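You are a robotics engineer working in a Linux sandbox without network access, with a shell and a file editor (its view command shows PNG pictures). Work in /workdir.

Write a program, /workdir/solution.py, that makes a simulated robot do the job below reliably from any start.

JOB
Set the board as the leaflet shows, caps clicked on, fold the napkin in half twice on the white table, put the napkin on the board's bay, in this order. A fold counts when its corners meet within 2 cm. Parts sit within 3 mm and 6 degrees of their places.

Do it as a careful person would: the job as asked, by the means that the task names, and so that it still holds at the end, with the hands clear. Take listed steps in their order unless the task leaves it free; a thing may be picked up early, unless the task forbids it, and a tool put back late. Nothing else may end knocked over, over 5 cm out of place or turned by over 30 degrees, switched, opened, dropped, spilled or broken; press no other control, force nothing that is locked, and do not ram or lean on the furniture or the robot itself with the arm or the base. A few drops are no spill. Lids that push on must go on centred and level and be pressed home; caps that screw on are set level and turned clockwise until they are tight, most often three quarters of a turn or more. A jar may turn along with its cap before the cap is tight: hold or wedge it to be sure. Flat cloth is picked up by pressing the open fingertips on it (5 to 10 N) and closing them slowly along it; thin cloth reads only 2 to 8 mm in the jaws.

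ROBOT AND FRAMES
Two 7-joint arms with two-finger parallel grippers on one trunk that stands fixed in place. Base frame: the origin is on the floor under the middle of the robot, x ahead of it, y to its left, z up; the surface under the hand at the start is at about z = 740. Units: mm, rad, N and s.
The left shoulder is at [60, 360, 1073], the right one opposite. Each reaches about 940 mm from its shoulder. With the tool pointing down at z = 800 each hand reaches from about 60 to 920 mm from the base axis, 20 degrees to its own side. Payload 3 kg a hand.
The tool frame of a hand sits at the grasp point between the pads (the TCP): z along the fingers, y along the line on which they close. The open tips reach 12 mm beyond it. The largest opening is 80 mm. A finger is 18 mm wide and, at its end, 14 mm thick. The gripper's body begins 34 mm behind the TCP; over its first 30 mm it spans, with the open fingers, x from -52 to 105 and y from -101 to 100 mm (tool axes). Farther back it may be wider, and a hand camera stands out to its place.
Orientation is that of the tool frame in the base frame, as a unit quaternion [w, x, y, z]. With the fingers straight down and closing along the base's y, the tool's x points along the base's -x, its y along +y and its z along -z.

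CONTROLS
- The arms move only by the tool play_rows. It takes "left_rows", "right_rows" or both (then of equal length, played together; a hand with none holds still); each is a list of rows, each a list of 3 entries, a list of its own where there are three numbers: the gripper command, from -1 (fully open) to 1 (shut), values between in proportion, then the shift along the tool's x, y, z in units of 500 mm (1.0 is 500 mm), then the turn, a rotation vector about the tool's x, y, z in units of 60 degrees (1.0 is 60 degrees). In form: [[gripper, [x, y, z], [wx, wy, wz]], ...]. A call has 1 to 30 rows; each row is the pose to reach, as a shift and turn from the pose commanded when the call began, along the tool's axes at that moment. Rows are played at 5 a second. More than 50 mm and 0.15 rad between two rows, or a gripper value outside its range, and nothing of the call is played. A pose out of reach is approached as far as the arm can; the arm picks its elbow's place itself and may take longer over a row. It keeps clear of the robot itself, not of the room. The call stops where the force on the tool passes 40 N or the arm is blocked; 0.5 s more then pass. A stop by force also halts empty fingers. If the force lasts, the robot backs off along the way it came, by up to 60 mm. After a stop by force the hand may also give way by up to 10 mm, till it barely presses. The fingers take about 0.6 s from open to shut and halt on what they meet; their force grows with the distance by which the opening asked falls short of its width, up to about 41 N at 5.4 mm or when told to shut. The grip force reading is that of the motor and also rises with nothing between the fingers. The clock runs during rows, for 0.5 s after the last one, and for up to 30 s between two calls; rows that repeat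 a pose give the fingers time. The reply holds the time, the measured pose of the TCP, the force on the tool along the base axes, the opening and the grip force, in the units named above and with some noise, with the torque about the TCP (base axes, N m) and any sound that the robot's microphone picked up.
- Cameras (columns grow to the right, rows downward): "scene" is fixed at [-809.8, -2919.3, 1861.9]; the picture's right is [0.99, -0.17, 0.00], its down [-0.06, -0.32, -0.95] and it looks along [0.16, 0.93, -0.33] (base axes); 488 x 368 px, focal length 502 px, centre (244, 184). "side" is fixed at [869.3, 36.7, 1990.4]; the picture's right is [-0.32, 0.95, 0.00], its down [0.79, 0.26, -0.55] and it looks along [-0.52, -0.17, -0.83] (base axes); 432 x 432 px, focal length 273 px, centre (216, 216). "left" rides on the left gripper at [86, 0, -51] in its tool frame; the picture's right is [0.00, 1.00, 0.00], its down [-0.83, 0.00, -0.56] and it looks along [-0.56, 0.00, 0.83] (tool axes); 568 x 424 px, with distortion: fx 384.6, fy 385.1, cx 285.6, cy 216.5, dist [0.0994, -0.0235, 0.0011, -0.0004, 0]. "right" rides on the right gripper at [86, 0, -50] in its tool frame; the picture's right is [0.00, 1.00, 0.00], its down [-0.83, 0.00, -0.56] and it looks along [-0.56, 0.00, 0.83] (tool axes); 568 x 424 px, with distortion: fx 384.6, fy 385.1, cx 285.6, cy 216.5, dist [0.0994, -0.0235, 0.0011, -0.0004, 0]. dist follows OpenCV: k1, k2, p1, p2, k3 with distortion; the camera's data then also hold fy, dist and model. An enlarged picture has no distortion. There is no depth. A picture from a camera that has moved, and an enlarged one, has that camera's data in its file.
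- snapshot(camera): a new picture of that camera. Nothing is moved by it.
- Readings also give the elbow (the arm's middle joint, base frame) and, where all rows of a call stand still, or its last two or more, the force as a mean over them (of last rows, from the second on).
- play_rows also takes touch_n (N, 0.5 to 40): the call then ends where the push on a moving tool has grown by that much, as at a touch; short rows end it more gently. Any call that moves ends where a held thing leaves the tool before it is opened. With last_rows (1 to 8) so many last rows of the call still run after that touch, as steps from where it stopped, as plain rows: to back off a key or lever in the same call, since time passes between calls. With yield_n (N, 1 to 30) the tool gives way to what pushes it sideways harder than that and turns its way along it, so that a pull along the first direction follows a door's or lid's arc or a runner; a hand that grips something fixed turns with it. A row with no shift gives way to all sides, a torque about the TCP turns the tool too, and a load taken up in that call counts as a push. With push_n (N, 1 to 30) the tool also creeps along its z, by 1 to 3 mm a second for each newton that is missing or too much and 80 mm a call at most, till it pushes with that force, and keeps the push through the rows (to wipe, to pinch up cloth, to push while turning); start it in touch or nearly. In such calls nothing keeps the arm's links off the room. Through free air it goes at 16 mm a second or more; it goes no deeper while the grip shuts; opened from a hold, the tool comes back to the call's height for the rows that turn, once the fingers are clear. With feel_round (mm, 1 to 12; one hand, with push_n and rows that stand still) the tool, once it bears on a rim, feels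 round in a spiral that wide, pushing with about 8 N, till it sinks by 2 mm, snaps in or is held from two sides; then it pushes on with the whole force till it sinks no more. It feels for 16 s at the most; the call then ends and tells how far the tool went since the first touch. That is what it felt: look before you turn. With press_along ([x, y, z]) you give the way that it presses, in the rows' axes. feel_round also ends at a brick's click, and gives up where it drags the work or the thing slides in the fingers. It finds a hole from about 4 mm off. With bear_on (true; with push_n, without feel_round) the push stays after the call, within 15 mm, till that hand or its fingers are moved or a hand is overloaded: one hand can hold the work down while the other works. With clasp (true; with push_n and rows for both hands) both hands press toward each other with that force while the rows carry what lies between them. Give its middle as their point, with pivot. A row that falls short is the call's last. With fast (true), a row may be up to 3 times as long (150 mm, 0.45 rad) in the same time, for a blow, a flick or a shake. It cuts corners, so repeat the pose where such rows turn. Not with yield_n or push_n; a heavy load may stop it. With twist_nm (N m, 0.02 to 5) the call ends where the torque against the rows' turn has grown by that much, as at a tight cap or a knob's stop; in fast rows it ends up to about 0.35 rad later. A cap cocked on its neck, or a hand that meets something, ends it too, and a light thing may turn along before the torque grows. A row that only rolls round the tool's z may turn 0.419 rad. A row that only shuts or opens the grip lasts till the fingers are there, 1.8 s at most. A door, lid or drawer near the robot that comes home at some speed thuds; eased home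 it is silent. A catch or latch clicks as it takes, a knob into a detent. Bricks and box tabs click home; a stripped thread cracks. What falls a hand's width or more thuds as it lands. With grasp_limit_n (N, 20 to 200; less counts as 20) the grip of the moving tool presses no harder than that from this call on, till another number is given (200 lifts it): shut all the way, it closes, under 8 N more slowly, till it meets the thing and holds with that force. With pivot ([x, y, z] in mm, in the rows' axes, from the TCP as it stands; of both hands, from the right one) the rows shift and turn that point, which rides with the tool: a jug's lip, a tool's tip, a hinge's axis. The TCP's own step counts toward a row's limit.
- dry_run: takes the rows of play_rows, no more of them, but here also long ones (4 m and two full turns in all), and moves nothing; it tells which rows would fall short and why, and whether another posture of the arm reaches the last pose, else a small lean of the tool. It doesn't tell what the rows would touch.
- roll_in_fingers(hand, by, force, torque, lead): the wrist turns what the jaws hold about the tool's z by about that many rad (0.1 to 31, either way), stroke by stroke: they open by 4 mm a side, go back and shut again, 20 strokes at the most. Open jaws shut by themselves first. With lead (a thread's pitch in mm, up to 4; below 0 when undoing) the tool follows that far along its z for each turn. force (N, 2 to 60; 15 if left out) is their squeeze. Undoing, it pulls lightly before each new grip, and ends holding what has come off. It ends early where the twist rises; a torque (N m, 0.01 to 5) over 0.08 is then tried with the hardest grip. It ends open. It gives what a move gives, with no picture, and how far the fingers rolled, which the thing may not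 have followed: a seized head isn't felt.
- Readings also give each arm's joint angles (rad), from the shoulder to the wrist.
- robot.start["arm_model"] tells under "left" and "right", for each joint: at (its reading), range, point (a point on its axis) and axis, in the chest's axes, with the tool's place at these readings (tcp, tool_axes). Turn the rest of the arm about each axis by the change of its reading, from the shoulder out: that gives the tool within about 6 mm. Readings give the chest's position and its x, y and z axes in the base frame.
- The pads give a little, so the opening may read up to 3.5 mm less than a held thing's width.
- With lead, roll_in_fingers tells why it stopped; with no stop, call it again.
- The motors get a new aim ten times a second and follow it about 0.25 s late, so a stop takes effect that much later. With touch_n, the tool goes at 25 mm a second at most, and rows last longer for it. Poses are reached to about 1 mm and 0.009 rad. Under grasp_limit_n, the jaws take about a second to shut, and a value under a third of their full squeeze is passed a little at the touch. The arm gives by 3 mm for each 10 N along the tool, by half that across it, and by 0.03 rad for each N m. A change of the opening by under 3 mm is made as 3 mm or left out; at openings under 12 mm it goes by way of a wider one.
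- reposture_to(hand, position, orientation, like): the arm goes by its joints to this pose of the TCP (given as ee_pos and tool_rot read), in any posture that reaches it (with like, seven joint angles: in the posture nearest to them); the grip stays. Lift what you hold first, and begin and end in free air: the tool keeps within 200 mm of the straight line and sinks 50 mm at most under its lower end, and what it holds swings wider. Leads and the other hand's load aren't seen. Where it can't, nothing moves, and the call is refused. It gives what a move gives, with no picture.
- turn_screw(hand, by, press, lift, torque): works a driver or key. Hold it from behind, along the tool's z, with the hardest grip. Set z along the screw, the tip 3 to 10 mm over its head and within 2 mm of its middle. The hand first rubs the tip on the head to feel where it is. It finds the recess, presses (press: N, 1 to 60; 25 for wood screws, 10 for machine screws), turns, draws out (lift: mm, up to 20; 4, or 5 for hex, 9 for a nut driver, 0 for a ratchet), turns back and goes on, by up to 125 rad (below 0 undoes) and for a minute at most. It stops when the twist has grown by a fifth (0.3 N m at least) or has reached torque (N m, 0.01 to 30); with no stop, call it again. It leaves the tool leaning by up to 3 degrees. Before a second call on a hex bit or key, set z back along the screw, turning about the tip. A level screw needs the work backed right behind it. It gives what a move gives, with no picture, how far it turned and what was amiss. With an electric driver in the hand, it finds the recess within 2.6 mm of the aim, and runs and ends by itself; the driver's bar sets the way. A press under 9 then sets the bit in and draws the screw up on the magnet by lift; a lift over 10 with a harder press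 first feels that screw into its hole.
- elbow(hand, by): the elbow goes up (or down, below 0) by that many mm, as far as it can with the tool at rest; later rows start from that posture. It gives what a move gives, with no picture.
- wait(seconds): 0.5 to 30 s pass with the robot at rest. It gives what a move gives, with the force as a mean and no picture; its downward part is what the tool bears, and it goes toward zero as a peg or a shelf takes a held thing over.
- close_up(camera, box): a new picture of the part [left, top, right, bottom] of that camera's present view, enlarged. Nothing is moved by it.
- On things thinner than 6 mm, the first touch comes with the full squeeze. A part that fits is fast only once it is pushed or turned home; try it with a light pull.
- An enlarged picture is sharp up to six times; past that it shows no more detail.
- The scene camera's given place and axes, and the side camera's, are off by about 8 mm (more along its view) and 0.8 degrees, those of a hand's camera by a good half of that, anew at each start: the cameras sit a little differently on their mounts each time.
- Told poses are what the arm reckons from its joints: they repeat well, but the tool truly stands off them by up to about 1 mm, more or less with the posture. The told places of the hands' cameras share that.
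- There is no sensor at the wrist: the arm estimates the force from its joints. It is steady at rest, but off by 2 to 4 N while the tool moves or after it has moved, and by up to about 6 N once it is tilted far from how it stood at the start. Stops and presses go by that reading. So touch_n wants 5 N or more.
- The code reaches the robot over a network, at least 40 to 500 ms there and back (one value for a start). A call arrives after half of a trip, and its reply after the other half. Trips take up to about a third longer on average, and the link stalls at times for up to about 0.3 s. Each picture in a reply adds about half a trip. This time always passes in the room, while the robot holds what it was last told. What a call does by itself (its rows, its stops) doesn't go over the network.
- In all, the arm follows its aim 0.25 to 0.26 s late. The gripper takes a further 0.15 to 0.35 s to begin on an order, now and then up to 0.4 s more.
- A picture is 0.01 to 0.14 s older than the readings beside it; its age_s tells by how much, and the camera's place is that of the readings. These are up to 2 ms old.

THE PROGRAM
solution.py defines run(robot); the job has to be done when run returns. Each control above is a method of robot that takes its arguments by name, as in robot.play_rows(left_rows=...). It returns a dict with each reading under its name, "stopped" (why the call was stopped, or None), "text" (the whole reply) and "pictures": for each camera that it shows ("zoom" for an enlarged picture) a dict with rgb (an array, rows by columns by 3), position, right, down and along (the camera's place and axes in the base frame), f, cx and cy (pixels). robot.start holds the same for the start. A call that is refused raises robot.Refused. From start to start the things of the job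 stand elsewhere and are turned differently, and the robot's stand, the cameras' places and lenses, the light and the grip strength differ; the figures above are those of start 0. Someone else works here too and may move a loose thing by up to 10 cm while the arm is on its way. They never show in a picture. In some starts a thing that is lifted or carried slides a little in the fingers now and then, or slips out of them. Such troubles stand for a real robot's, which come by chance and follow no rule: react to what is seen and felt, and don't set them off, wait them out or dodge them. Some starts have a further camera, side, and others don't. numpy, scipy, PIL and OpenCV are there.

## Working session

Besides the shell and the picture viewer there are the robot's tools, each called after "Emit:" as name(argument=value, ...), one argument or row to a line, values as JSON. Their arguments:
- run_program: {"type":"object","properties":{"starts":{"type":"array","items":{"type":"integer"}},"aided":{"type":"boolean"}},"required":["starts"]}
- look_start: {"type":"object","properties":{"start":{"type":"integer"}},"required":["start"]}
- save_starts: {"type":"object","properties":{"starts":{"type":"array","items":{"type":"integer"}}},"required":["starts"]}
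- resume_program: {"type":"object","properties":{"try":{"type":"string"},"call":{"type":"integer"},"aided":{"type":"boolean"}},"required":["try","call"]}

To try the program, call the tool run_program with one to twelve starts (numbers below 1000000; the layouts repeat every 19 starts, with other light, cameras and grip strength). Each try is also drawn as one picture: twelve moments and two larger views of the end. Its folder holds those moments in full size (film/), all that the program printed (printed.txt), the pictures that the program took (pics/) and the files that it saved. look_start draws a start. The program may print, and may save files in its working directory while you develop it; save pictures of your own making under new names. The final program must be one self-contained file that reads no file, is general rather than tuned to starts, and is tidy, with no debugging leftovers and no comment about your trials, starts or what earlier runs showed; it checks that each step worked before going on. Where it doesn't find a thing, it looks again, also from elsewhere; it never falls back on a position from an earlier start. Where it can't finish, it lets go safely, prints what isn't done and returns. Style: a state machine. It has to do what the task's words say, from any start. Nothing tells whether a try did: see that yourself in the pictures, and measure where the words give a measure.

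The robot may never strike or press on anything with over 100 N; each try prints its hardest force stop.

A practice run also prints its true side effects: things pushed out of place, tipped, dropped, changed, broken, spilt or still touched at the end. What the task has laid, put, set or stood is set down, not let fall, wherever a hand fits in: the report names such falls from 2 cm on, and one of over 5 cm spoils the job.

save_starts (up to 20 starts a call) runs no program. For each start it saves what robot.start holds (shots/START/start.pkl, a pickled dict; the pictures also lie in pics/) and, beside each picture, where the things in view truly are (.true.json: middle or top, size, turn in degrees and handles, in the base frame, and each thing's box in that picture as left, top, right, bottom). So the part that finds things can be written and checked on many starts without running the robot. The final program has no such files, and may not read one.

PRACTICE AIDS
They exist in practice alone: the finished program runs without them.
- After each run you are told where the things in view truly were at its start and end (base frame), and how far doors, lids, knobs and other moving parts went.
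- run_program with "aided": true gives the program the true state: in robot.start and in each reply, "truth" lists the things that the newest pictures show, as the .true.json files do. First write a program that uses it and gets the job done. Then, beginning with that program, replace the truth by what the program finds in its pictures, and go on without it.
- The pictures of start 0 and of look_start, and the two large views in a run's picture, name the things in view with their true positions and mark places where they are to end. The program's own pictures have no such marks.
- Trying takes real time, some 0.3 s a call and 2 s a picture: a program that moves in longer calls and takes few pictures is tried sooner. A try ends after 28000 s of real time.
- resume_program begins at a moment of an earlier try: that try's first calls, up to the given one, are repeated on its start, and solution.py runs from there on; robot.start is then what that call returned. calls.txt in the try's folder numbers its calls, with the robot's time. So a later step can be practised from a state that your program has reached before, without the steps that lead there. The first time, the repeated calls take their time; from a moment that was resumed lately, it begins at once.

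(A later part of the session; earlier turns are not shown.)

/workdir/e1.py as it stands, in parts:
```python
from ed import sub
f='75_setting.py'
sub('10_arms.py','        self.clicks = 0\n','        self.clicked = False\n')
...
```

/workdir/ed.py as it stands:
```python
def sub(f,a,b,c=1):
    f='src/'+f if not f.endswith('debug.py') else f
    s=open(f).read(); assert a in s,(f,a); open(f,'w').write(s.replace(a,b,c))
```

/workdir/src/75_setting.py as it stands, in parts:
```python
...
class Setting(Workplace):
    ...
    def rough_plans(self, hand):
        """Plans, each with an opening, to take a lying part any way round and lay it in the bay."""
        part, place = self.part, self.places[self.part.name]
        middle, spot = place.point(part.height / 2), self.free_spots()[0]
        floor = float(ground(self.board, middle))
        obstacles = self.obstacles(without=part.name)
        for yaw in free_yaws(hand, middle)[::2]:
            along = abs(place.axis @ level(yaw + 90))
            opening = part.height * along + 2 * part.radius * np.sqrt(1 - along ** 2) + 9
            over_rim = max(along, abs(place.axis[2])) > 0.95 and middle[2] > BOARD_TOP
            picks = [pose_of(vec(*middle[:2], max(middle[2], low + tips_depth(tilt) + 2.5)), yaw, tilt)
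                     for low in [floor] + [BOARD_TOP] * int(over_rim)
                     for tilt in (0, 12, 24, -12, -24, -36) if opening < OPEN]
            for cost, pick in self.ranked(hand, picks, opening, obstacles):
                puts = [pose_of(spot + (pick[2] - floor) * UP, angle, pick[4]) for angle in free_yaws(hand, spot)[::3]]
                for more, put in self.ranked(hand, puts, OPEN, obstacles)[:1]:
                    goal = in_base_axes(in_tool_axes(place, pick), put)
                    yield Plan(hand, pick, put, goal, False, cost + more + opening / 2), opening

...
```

Emit:
run_program(
  starts=[1216,1217,1220,1221,1223],
  aided=true,
)

```text
start 1216: the program ran to its end; ended at 427 s after 216 calls; force stops 0; side effects: none; picture: runs/059_start1216/film.png
truly, at the start (base frame, mm): small martini glass middle [675.0, 222.0, 796.0], turned 63.0 degrees; copper cup middle [652.0, -3.0, 761.0], turned 176.0 degrees; olive dish middle [451.0, -311.0, 753.0], turned 174.0 degrees; vermouth atomiser middle [384.0, -330.0, 778.0], turned -99.0 degrees; small carafe middle [777.0, -339.0, 784.0], turned -33.0 degrees; carafe stopper middle [765.0, 179.0, 752.0], turned 30.0 degrees; atomiser cap middle [721.0, -190.0, 752.0], turned -12.0 degrees; napkin middle [478.0, 105.0, 740.0], its own corners [[345.0, 241.0, 741.0], [341.0, -19.0, 742.0], [604.0, -26.0, 741.0], [608.0, 234.0, 741.0]], 100% lying open; white table top [675.0, 410.0, 740.0], turned 90.0 degrees; board's bay top [450.0, -160.0, 753.0], turned -90.0 degrees; small holder middle [660.0, 104.0, 746.0], turned -90.0 degrees; martini board middle [515.0, -160.0, 751.0], turned -90.0 degrees; lemon bitters bottle middle [525.0, -495.0, 792.0],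 turned 12.0 degrees; plum bitters bottle middle [607.0, -495.0, 792.0], turned 12.0 degrees; orange dasher middle [464.0, -520.0, 772.0], turned 90.0 degrees; orange bitters bottle middle [690.0, -495.0, 792.0], turned 0.0 degrees
truly, at the end (base frame, mm): small martini glass middle [675.0, 222.0, 796.0], turned 63.0 degrees; copper cup middle [652.0, -3.0, 761.0], turned 176.0 degrees; olive dish middle [451.0, -311.0, 753.0], turned 174.0 degrees; vermouth atomiser middle [573.0, -233.0, 791.0], turned -89.0 degrees; small carafe middle [777.0, -339.0, 784.0], turned -33.0 degrees; atomiser cap middle [573.0, -233.0, 823.0], turned 120.0 degrees; napkin middle [478.0, 105.0, 740.0], its own corners [[345.0, 241.0, 741.0], [341.0, -19.0, 742.0], [604.0, -26.0, 741.0], [608.0, 234.0, 741.0]], 100% lying open; white table top [675.0, 410.0, 740.0], turned 90.0 degrees; board's bay top [450.0, -159.0, 753.0], turned -90.0 degrees; green dasher middle [464.0, -570.0, 772.0], turned 90.0 degrees; purple dasher middle [464.0, -620.0, 772.0], turned 90.0 degrees; red dust cap middle [412.0, -570.0, 757.0], turned 90.0 degrees; yellow dust cap middle [412.0, -620.0, 757.0], turned 90.0 degrees; orange dasher middle [464.0, -520.0, 772.0], turned 90.0 degrees; blue dust cap middle [412.0, -520.0, 757.0], turned 90.0 degrees; lemon bitters bottle middle [525.0, -495.0, 792.0], turned 12.0 degrees
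carry: dropped cap
Not done: napkin.

start 1217: the program ran to its end; ended at 416 s after 208 calls; force stops 0; side effects: none; picture: runs/059_start1217/film.png
truly, at the start (base frame, mm): small martini glass middle [709.0, 279.0, 796.0], turned 79.0 degrees; copper cup middle [762.0, 52.0, 761.0], turned 104.0 degrees; olive dish middle [568.0, -259.0, 753.0], turned -177.0 degrees; vermouth atomiser middle [781.0, -254.0, 778.0], turned -109.0 degrees; small carafe middle [774.0, -190.0, 784.0], turned -75.0 degrees; carafe stopper middle [772.0, 239.0, 752.0], turned 61.0 degrees; napkin middle [528.0, 155.0, 740.0], its own corners [[395.0, 291.0, 741.0], [391.0, 31.0, 742.0], [654.0, 24.0, 741.0], [658.0, 284.0, 741.0]], 100% lying open; white table top [725.0, 460.0, 740.0], turned 90.0 degrees; board's bay top [500.0, -110.0, 753.0], turned -90.0 degrees; purple dust cap middle [462.0, -620.0, 757.0], turned 90.0 degrees; orange dust cap middle [462.0, -670.0, 757.0], turned 90.0 degrees; yellow dust cap middle [462.0, -570.0, 757.0], turned 90.0 degrees; red dasher middle [514.0, -620.0, 772.0], turned 90.0 degrees; blue dasher middle [514.0, -670.0, 772.0], turned 90.0 degrees; dasher holder middle [488.0, -595.0, 747.0], turned -90.0 degrees; purple dasher middle [514.0, -570.0, 772.0], turned 90.0 degrees
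truly, at the end (base frame, mm): small martini glass middle [709.0, 279.0, 796.0], turned 79.0 degrees; copper cup middle [762.0, 52.0, 761.0], turned 104.0 degrees; olive dish middle [568.0, -259.0, 753.0], turned -177.0 degrees; vermouth atomiser middle [624.0, -184.0, 791.0], turned -146.0 degrees; small carafe middle [774.0, -190.0, 784.0], turned -75.0 degrees; atomiser cap middle [624.0, -184.0, 823.0], turned -48.0 degrees; napkin middle [528.0, 155.0, 740.0], its own corners [[395.0, 291.0, 741.0], [391.0, 31.0, 742.0], [654.0, 24.0, 741.0], [658.0, 284.0, 741.0]], 100% lying open; white table top [725.0, 460.0, 740.0], turned 90.0 degrees; board's bay top [500.0, -110.0, 753.0], turned -90.0 degrees; yellow dust cap middle [462.0, -570.0, 757.0], turned 90.0 degrees; purple dust cap middle [462.0, -620.0, 757.0], turned 90.0 degrees; purple dasher middle [514.0, -570.0, 772.0], turned 90.0 degrees; red dust cap middle [462.0, -520.0, 757.0], turned 90.0 degrees; red dasher middle [514.0, -620.0, 772.0], turned 90.0 degrees; green dasher middle [514.0, -520.0, 772.0], turned 90.0 degrees; orange dust cap middle [462.0, -670.0, 757.0], turned 90.0 degrees
carry: dropped cap
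Not done: napkin.

start 1220: the program ran to its end; ended at 448 s after 188 calls; force stops 0; side effects: none; picture: runs/059_start1220/film.png
truly, at the start (base frame, mm): small martini glass middle [794.0, 380.0, 796.0], turned -77.0 degrees; copper cup middle [833.0, 134.0, 761.0], turned 65.0 degrees; olive dish middle [677.0, -332.0, 753.0], turned -16.0 degrees; vermouth atomiser middle [440.0, -304.0, 778.0], turned 8.0 degrees; small carafe middle [494.0, -256.0, 784.0], turned 173.0 degrees; carafe stopper middle [669.0, 131.0, 753.0], turned -117.0 degrees; atomiser cap middle [617.0, 114.0, 753.0], turned -172.0 degrees; napkin middle [578.0, 155.0, 740.0], its own corners [[445.0, 291.0, 741.0], [441.0, 31.0, 742.0], [704.0, 24.0, 741.0], [708.0, 284.0, 741.0]], 100% lying open; white table top [775.0, 460.0, 740.0], turned 90.0 degrees; board's bay top [550.0, -110.0, 753.0], turned -90.0 degrees; small holder middle [760.0, 154.0, 746.0], turned -90.0 degrees; martini board middle [615.0, -110.0, 751.0], turned -90.0 degrees; lemon bitters bottle middle [625.0, -445.0, 792.0], turned 12.0 degrees; plum bitters bottle middle [707.0, -445.0, 792.0], turned 12.0 degrees; orange bitters bottle middle [790.0, -445.0, 792.0], turned 0.0 degrees; green t-shirt middle [604.0, 651.0, 753.0], its own corners (two of the hem, then the upper outer ends) [[798.0, 426.0, 742.0], [799.0, 847.0, 741.0], [479.0, 905.0, 752.0], [494.0, 418.0, 776.0]], the middle of its top edge [467.0, 662.0, 743.0], 45% lying open
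truly, at the end (base frame, mm): small martini glass middle [794.0, 380.0, 796.0], turned -77.0 degrees; copper cup middle [833.0, 134.0, 761.0], turned 65.0 degrees; olive dish middle [677.0, -332.0, 753.0], turned -16.0 degrees; vermouth atomiser middle [673.0, -186.0, 791.0], turned 30.0 degrees; small carafe middle [494.0, -256.0, 784.0], turned 173.0 degrees; atomiser cap middle [628.0, -172.0, 763.0], turned 91.0 degrees; napkin middle [578.0, 155.0, 740.0], its own corners [[445.0, 291.0, 741.0], [441.0, 31.0, 742.0], [704.0, 24.0, 741.0], [708.0, 284.0, 741.0]], 100% lying open; white table top [775.0, 460.0, 740.0], turned 90.0 degrees; board's bay top [550.0, -112.0, 753.0], turned -90.0 degrees; yellow dust cap middle [512.0, -570.0, 757.0], turned 90.0 degrees; purple dust cap middle [512.0, -620.0, 757.0], turned 90.0 degrees; red dust cap middle [512.0, -520.0, 757.0], turned 90.0 degrees; orange dust cap middle [512.0, -670.0, 757.0], turned 90.0 degrees; purple dasher middle [564.0, -570.0, 772.0], turned 90.0 degrees; red dasher middle [564.0, -620.0, 772.0], turned 90.0 degrees; green dasher middle [564.0, -520.0, 772.0], turned 90.0 degrees
carry: dropped cap
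grasp: the cap is not under the fingers
Not done: cap, napkin.

start 1221: the program ran to its end; ended at 616 s after 324 calls; force stops 0; side effects: none; picture: runs/059_start1221/film.png
truly, at the start (base frame, mm): small martini glass middle [817.0, 171.0, 796.0], turned 115.0 degrees; copper cup middle [769.0, -1.0, 761.0], turned -139.0 degrees; olive dish middle [547.0, -333.0, 753.0], turned -118.0 degrees; vermouth atomiser middle [438.0, -355.0, 778.0], turned -178.0 degrees; small carafe middle [777.0, -99.0, 784.0], turned 155.0 degrees; carafe stopper middle [727.0, 289.0, 752.0], turned 71.0 degrees; atomiser cap middle [782.0, 162.0, 752.0], turned 30.0 degrees; napkin middle [517.0, 113.0, 740.0], its own corners [[362.0, 224.0, 741.0], [402.0, -32.0, 742.0], [662.0, 5.0, 741.0], [622.0, 262.0, 741.0]], 100% lying open; white table top [725.0, 410.0, 740.0], turned 90.0 degrees; board's bay top [500.0, -160.0, 753.0], turned -90.0 degrees; martini board middle [565.0, -160.0, 751.0], turned -90.0 degrees; lemon bitters bottle middle [575.0, -495.0, 792.0], turned 12.0 degrees; plum bitters bottle middle [657.0, -495.0, 792.0], turned 12.0 degrees; small holder middle [717.0, 124.0, 746.0], turned -83.0 degrees; orange bitters bottle middle [740.0, -495.0, 792.0], turned 0.0 degrees; dasher holder middle [488.0, -645.0, 747.0], turned -90.0 degrees
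truly, at the end (base frame, mm): small martini glass middle [691.0, -95.0, 809.0], turned 93.0 degrees; copper cup middle [769.0, -1.0, 761.0], turned -139.0 degrees; olive dish middle [547.0, -333.0, 753.0], turned -118.0 degrees; vermouth atomiser middle [624.0, -234.0, 791.0], turned -164.0 degrees; small carafe middle [777.0, -99.0, 784.0], turned 155.0 degrees; carafe stopper middle [727.0, 289.0, 752.0], turned 71.0 degrees; atomiser cap middle [624.0, -234.0, 823.0], turned -127.0 degrees; napkin middle [517.0, 113.0, 740.0], its own corners [[362.0, 224.0, 741.0], [402.0, -32.0, 742.0], [662.0, 5.0, 741.0], [622.0, 262.0, 741.0]], 100% lying open; white table top [725.0, 410.0, 740.0], turned 90.0 degrees; board's bay top [500.0, -160.0, 753.0], turned -90.0 degrees; red dust cap middle [462.0, -570.0, 757.0], turned 90.0 degrees; yellow dust cap middle [462.0, -620.0, 757.0], turned 90.0 degrees; blue dust cap middle [462.0, -520.0, 757.0], turned 90.0 degrees; green dasher middle [514.0, -570.0, 772.0], turned 90.0 degrees; purple dasher middle [514.0, -620.0, 772.0], turned 90.0 degrees; orange dasher middle [514.0, -520.0, 772.0], turned 90.0 degrees
carry: dropped cap
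Not done: napkin.

start 1223: the program ran to its end; ended at 252 s after 152 calls; force stops 0; side effects: none; picture: runs/059_start1223/film.png
truly, at the start (base frame, mm): small martini glass middle [716.0, 170.0, 796.0], turned 74.0 degrees; copper cup middle [680.0, 8.0, 761.0], turned 87.0 degrees; olive dish middle [425.0, -388.0, 753.0], turned -1.0 degrees; vermouth atomiser middle [556.0, -375.0, 778.0], turned 139.0 degrees; small carafe middle [633.0, -384.0, 784.0], turned -142.0 degrees; napkin middle [406.0, 64.0, 740.0], its own corners [[285.0, 212.0, 741.0], [259.0, -47.0, 742.0], [520.0, -77.0, 741.0], [546.0, 182.0, 741.0]], 100% lying open; white table top [625.0, 360.0, 740.0], turned 90.0 degrees; board's bay top [400.0, -210.0, 753.0], turned -90.0 degrees; martini board middle [465.0, -210.0, 751.0], turned -90.0 degrees; small holder middle [603.0, 88.0, 746.0], turned -77.0 degrees; lemon bitters bottle middle [475.0, -545.0, 792.0], turned 12.0 degrees; plum bitters bottle middle [557.0, -545.0, 792.0], turned 12.0 degrees; leaflet middle [841.0, -189.0, 873.0], turned -93.0 degrees; orange bitters bottle middle [640.0, -545.0, 792.0], turned 0.0 degrees
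truly, at the end (base frame, mm): small martini glass middle [716.0, 170.0, 796.0], turned 74.0 degrees; copper cup middle [590.0, -272.0, 774.0], turned 111.0 degrees; olive dish middle [425.0, -388.0, 753.0], turned -1.0 degrees; vermouth atomiser middle [522.0, -284.0, 791.0], turned 99.0 degrees; small carafe middle [591.0, -272.0, 801.0], turned -132.0 degrees; carafe stopper middle [531.0, 210.0, 752.0], turned 172.0 degrees; atomiser cap middle [588.0, 165.0, 750.0], turned -163.0 degrees; napkin middle [406.0, 64.0, 740.0], its own corners [[285.0, 212.0, 741.0], [259.0, -47.0, 742.0], [520.0, -77.0, 741.0], [546.0, 182.0, 741.0]], 100% lying open; white table top [625.0, 360.0, 740.0], turned 90.0 degrees; board's bay top [400.0, -210.0, 753.0], turned -90.0 degrees; lemon bitters bottle middle [475.0, -545.0, 792.0], turned 12.0 degrees; orange dasher middle [414.0, -570.0, 772.0], turned 90.0 degrees; green dasher middle [414.0, -620.0, 772.0], turned 90.0 degrees; blue dust cap middle [362.0, -570.0, 757.0], turned 90.0 degrees; purple dasher middle [414.0, -670.0, 772.0], turned 90.0 degrees; red dust cap middle [362.0, -620.0, 757.0], turned 90.0 degrees
Not done: napkin.
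```

```bash
cd /workdir
for s in 1220 1221; do echo == $s; awk '/DROP/{p=1} p' runs/059_start$s/log.txt | grep -E "^(FAIL|STATE (fetch|drag|make_way|approach))|SHOT.*(search|grasp)" | cut -c1-150 | uniq -f4 | head -24; done; awk '/STATE drag/{p=1} p' runs/059_start1220/log.txt | head -9 | cut -c1-170
```

```text
== 1220
  SHOT 28 right search [629.0, -187.0, 763.0] tilt 88
STATE fetch cap t=238 real=364
  SHOT 32 right search [629.0, -178.0, 763.0] tilt 88
STATE fetch cap t=306 real=468
  SHOT 36 right search [629.0, -170.0, 763.0] tilt 88
STATE approach cap t=406 real=595
STATE approach cap t=426 real=618
  SHOT 44 right grasp [629.0, -170.0, 763.0] tilt 88
FAIL grasp Failed('the cap is not under the fingers') 
== 1221
  SHOT 42 right search [571.0, -229.0, 763.0] tilt 88
STATE fetch cap t=386 real=611
  SHOT 46 right search [571.0, -221.0, 763.0] tilt 88
STATE approach cap t=449 real=705
STATE approach cap t=458 real=720
  SHOT 52 right grasp [571.0, -221.0, 763.0] tilt 88
STATE approach cap t=506 real=794
  SHOT 57 left grasp [527.0, -154.0, 763.0] tilt 88
STATE approach cap t=568 real=900
  SHOT 62 right grasp [525.0, -156.0, 765.0] tilt 0
STATE drag cap t=238 real=364
  t=253.0 [16]  r [417.7, -579.4, 1039.2] F=[-1.4, 2.0, -1.0] T=[-0.1, -0.02, 0.12] w=79.6 gf=0.1
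  t=254.8 [0] {'hand': 'right', 'position': [420.0, -580.0, 1040.0], 'orientation': [0.0, 0.0, 1.0, 0.0], 'like': [0, -0.3, 0, 2.5, 0, 1, 0]} r [420.0, -579.6, 1039.7] F=
  t=260.4 [24]  l [625.8, -185.6, 875.9] F=[-0.7, -1.1, -0.1] T=[0.18, 0.05, 0.1] w=79.9 gf=0.0
  t=262.5 [2]  l [625.8, -185.5, 875.9] F=[-0.8, -1.3, -0.1] T=[0.2, 0.05, 0.12] w=0.0 gf=19.9
  t=265.1 [9]  l [624.7, -185.0, 793.3] F=[-0.1, -0.5, 0.0] T=[0.09, -0.04, -0.07] w=0.0 gf=20.5
  t=267.5 [14] {'touch_n': 5} l [625.5, -184.6, 786.9] F=[1.0, -1.7, 0.1] T=[0.28, 0.13, 0.07] w=0.0 gf=20.4 STOP stopped in row 8 (left hand): the force on the tool chan
  t=270.3 [10] {'touch_n': 12} l [610.9, -158.5, 787.3] F=[1.4, -0.6, 0.5] T=[0.13, 0.11, -0.01] w=0.0 gf=20.1
  t=272.3 [6]  l [610.9, -158.0, 832.1] F=[0.5, -1.3, -0.6] T=[0.02, -0.1, -0.03] w=0.0 gf=20.3
```

```bash
cd /workdir; python - <<'E'
from ed import sub
sub('75_setting.py', '''        """Plans, each with an opening, to take a lying part any way round and lay it in the bay."""''', '''        """Plans, each with an opening, to take a fallen part any way round and lay it in the bay."""''')
E
./build.sh final; rm -rf src_v13; cp -r src src_v13; diff -r src_v12 src; awk 'length>120' solution.py; python -m pyflakes solution.py 2>&1 | head
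```

```text
diff -r src_v12/30_board.py src/30_board.py
24,25c24,25
< def ground(board, points):
<     """The height of the table or the board under the points."""
---
> def ground(board, points, radius=np.inf):
>     """The height of the table or the board under the points; a thing of small radius sinks into the recesses."""
29c29,30
<     return np.where(sunk, BAY_FLOOR, np.where(on_it, BOARD_TOP, TABLE))
---
>     holed = np.any([np.hypot(x - a, y - b) < size - radius for a, b, size in RECESSES.values()], 0)
>     return np.select([holed, sunk, on_it], [RECESS_FLOOR, BAY_FLOOR, BOARD_TOP], TABLE)
diff -r src_v12/40_parts.py src/40_parts.py
292c292
<     rest = Place(rest.foot + vec(*middle[:2], ground(board, middle)), rest.axis)
---
>     rest = Place(rest.foot + vec(*middle[:2], ground(board, middle, part.radius)), rest.axis)
311c311
<     spots[:, 2] = ground(board, spots)
---
>     spots[:, 2] = ground(board, spots, part.radius)
323c323,340
<     rough.sort(key=lambda guess: -guess[0])
---
>     return refined(views, part, board, rough)
> 
> 
> def scan_seat(views, white, part, board, seat):
>     """The same for a part that has fallen onto its seat, and stands or leans there."""
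>     step = max(2.5, part.radius / 5)
>     shifts = grid(span(3 * step, step), span(3 * step, step), np.arange(0, part.depth + step, step))
>     rough = []
>     for axis in [UP] + [turn("z", a) @ turn("y", lean) @ UP for a in range(0, 360, 15) for lean in (12, 24, 36, 48)]:
>         place = Place(seat + part.resting(axis).foot[2] * UP, axis)
>         scores = np.mean([coverage(view, part, place, shifts, step) for view in views], 0)
>         rough.append((scores.max(), Place(place.foot + shifts[scores.argmax()], axis)))
>     return [(score * tint(views, white, part, place.foot[None])[0], place)
>             for score, place in refined(views, part, board, rough)]
> 
> 
> def refined(views, part, board, rough):
>     """Of rough places with their matches, the best few that differ, fitted closely; best first."""
325c342
<     for _, place in rough:
---
>     for _, place in sorted(rough, key=lambda guess: -guess[0]):
diff -r src_v12/50_room.py src/50_room.py
58c58
<               for z, thick in ((12, 14), (-5, 14), (-22, 26)) for out in (2, thick)]
---
>               for z, thick in ((12, 14), (-5, 14), (-22, 26)) for out in (2, 8, thick)]
diff -r src_v12/75_setting.py src/75_setting.py
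53c53
<         self.awkward = set()    # parts that can only be taken by their top, with the hand leaning far
---
>         self.awkward = set()    # parts that can only be taken high up, or with the hand leaning far
56a57,63
>     def on_seat(self, views, hand, near):
>         """Guesses for a part that may have fallen onto its seat, if that is near."""
>         part, seat = self.part, self.seat_of(self.part).foot
>         if norm((near - seat)[:2]) > 60 or (part.host and part.host not in self.home):
>             return []
>         return scan_seat(views, self.whites[hand], part, self.board, seat)
> 
62,63c69,71
<         holes = [on_board(self.board, x, y) for x, y, _ in RECESSES.values()]
<         found = []
---
>         others += [obstacle for obstacle in self.fixed if obstacle.slope]      # the leaflets show the parts too
>         holes = [on_board(self.board, x, y) for x, y, size in RECESSES.values() if size < part.radius + 10]
>         found = self.on_seat(views, hand, near)
65,66d72
<             middle = place.point(part.height / 2)
<             score -= 0.06 * sum(norm(middle - guess) < 20 for guess in self.guesses)
68c74
<             free = all(obstacle.gaps(middle)[0] > 5 for obstacle in others)
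---
>             free = all(obstacle.gaps(place.point(part.height / 2))[0] > 5 for obstacle in others)
70a77,78
>         found = [(score - 0.06 * sum(norm(place.point(part.height / 2) - guess) < 20 for guess in self.guesses), place)
>                  for score, place in found]
109c117,118
<             if not found or found[0][0] < (0.17 if part.clear else 0.2):
---
>             found += self.on_seat(views, hand, middle)
>             if all(score < (0.17 if part.clear else 0.2) for score, _ in found):
121c130
<         point += 6 * (part.name in self.awkward) * UP
---
>         point += 6 * (part.name in self.awkward and abs(place.axis[2]) >= 0.99) * UP
193a203,204
>         if any(norm(here - on_board(self.board, x, y)) < radius + 5 for x, y, radius in RECESSES.values()):
>             here = spots[0]
225a237,240
>     def best_plan(self):
>         plans = sorted((plan for hand in HANDS for plan in self.plans(hand)), key=lambda plan: plan.cost)
>         return next(filter(self.feasible, plans[:25]), None)
> 
240,242c255,275
<         plans = sorted((plan for hand in HANDS for plan in self.plans(hand)), key=lambda plan: plan.cost)
<         self.plan = next(filter(self.feasible, plans[:25]), None)
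<         return self.approach if self.plan else self.fetch
---
>         self.plan = self.best_plan()
>         if self.plan is None and self.part.name not in self.awkward:
>             self.awkward.add(self.part.name)
>             self.plan = self.best_plan()
>         return self.approach if self.plan else self.make_way
> 
>     def make_way(self):
>         """If another loose part is close to the one that no hand gets at, set that aside first."""
>         blocked = self.part
>         middle = self.places[blocked.name].point(blocked.height / 2)
>         for part in self.waiting():
>             foot = self.places[part.name].foot
>             if part is not blocked and norm((foot - middle)[:2]) < 120 and ground(self.board, foot) != BAY_FLOOR:
>                 self.part = part
>                 if part.name in self.doubtful:
>                     return self.examine
>                 self.plan = self.best_plan()
>                 if self.plan:
>                     return self.approach
>         self.part = blocked
>         return self.fetch
245c278
<         """Plans, each with an opening, to take a lying part any way round and lay it in the bay."""
---
>         """Plans, each with an opening, to take a fallen part any way round and lay it in the bay."""
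253c286,288
<             picks = [pose_of(vec(*middle[:2], max(middle[2], floor + tips_depth(tilt) + 2.5)), yaw, tilt)
---
>             over_rim = max(along, abs(place.axis[2])) > 0.95 and middle[2] > BOARD_TOP
>             picks = [pose_of(vec(*middle[:2], max(middle[2], low + tips_depth(tilt) + 2.5)), yaw, tilt)
>                      for low in [floor] + [BOARD_TOP] * int(over_rim)
269c304
<             raise Failed(f"no hand gets at the {part.name}")
---
>             return self.drag
271c306
<         self.travel(hand, shifted(pick, (2 * part.radius + 20) * UP))
---
>         self.travel(hand, shifted(pick, 90 * UP))
284a320,345
>     def drag(self):
>         """Set the shut fingertips on a lying part that no hand gets round, and draw it towards a free spot."""
>         part, arms = self.part, self.arms
>         place, obstacles = self.places[part.name], self.obstacles(without=part.name)
>         top = place.point(part.height / 2) + part.radius * UP
>         pull = 30 * level(heading(self.free_spots()[0] - top))
>         options = []
>         for hand in HANDS:
>             poses = [pose_of(top, yaw, tilt) for yaw in free_yaws(hand, top) for tilt in span(24, 12)]
>             poses = [shifted(pose, -12 * axes_of(pose)[:, 2]) for pose in poses]
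>             poses = [pose for pose in poses if clearance(carried(hand_points(0), [pose]) + pull, obstacles)[0] > 2.5]
>             options += [(cost + abs(pose[4]), hand, pose) for cost, pose in self.ranked(hand, poses, 0, obstacles)]
>         if abs(place.axis[2]) > 0.5 or not options:
>             self.lose(part, self.lost.get(part.name, top))
>             raise Failed(f"no hand gets at the {part.name}")
>         _, hand, pose = min(options, key=lambda option: option[0])
>         self.travel(hand, shifted(pose, 90 * UP))
>         arms.grip(hand, 0, 0)
>         arms.move(hand, shifted(pose, 8 * UP), step=10)
>         self.lose(part, top + pull / 2)
>         if not arms.move(hand, shifted(pose, -5 * UP), step=1, touch_n=5):
>             raise Failed(f"the {part.name} is not under the fingers")
>         arms.shift(hand, pull, step=3, touch_n=12)
>         arms.shift(hand, 45 * UP, step=8)
>         return self.choose
> 
294c355
<         there = score > part.least_match * (0.5 if part.clear and not place.upright else 1)
---
>         there = score > part.least_match * (0.5 if part.height > 25 and not place.upright else 1)
python3.13: No module named pyflakes
```

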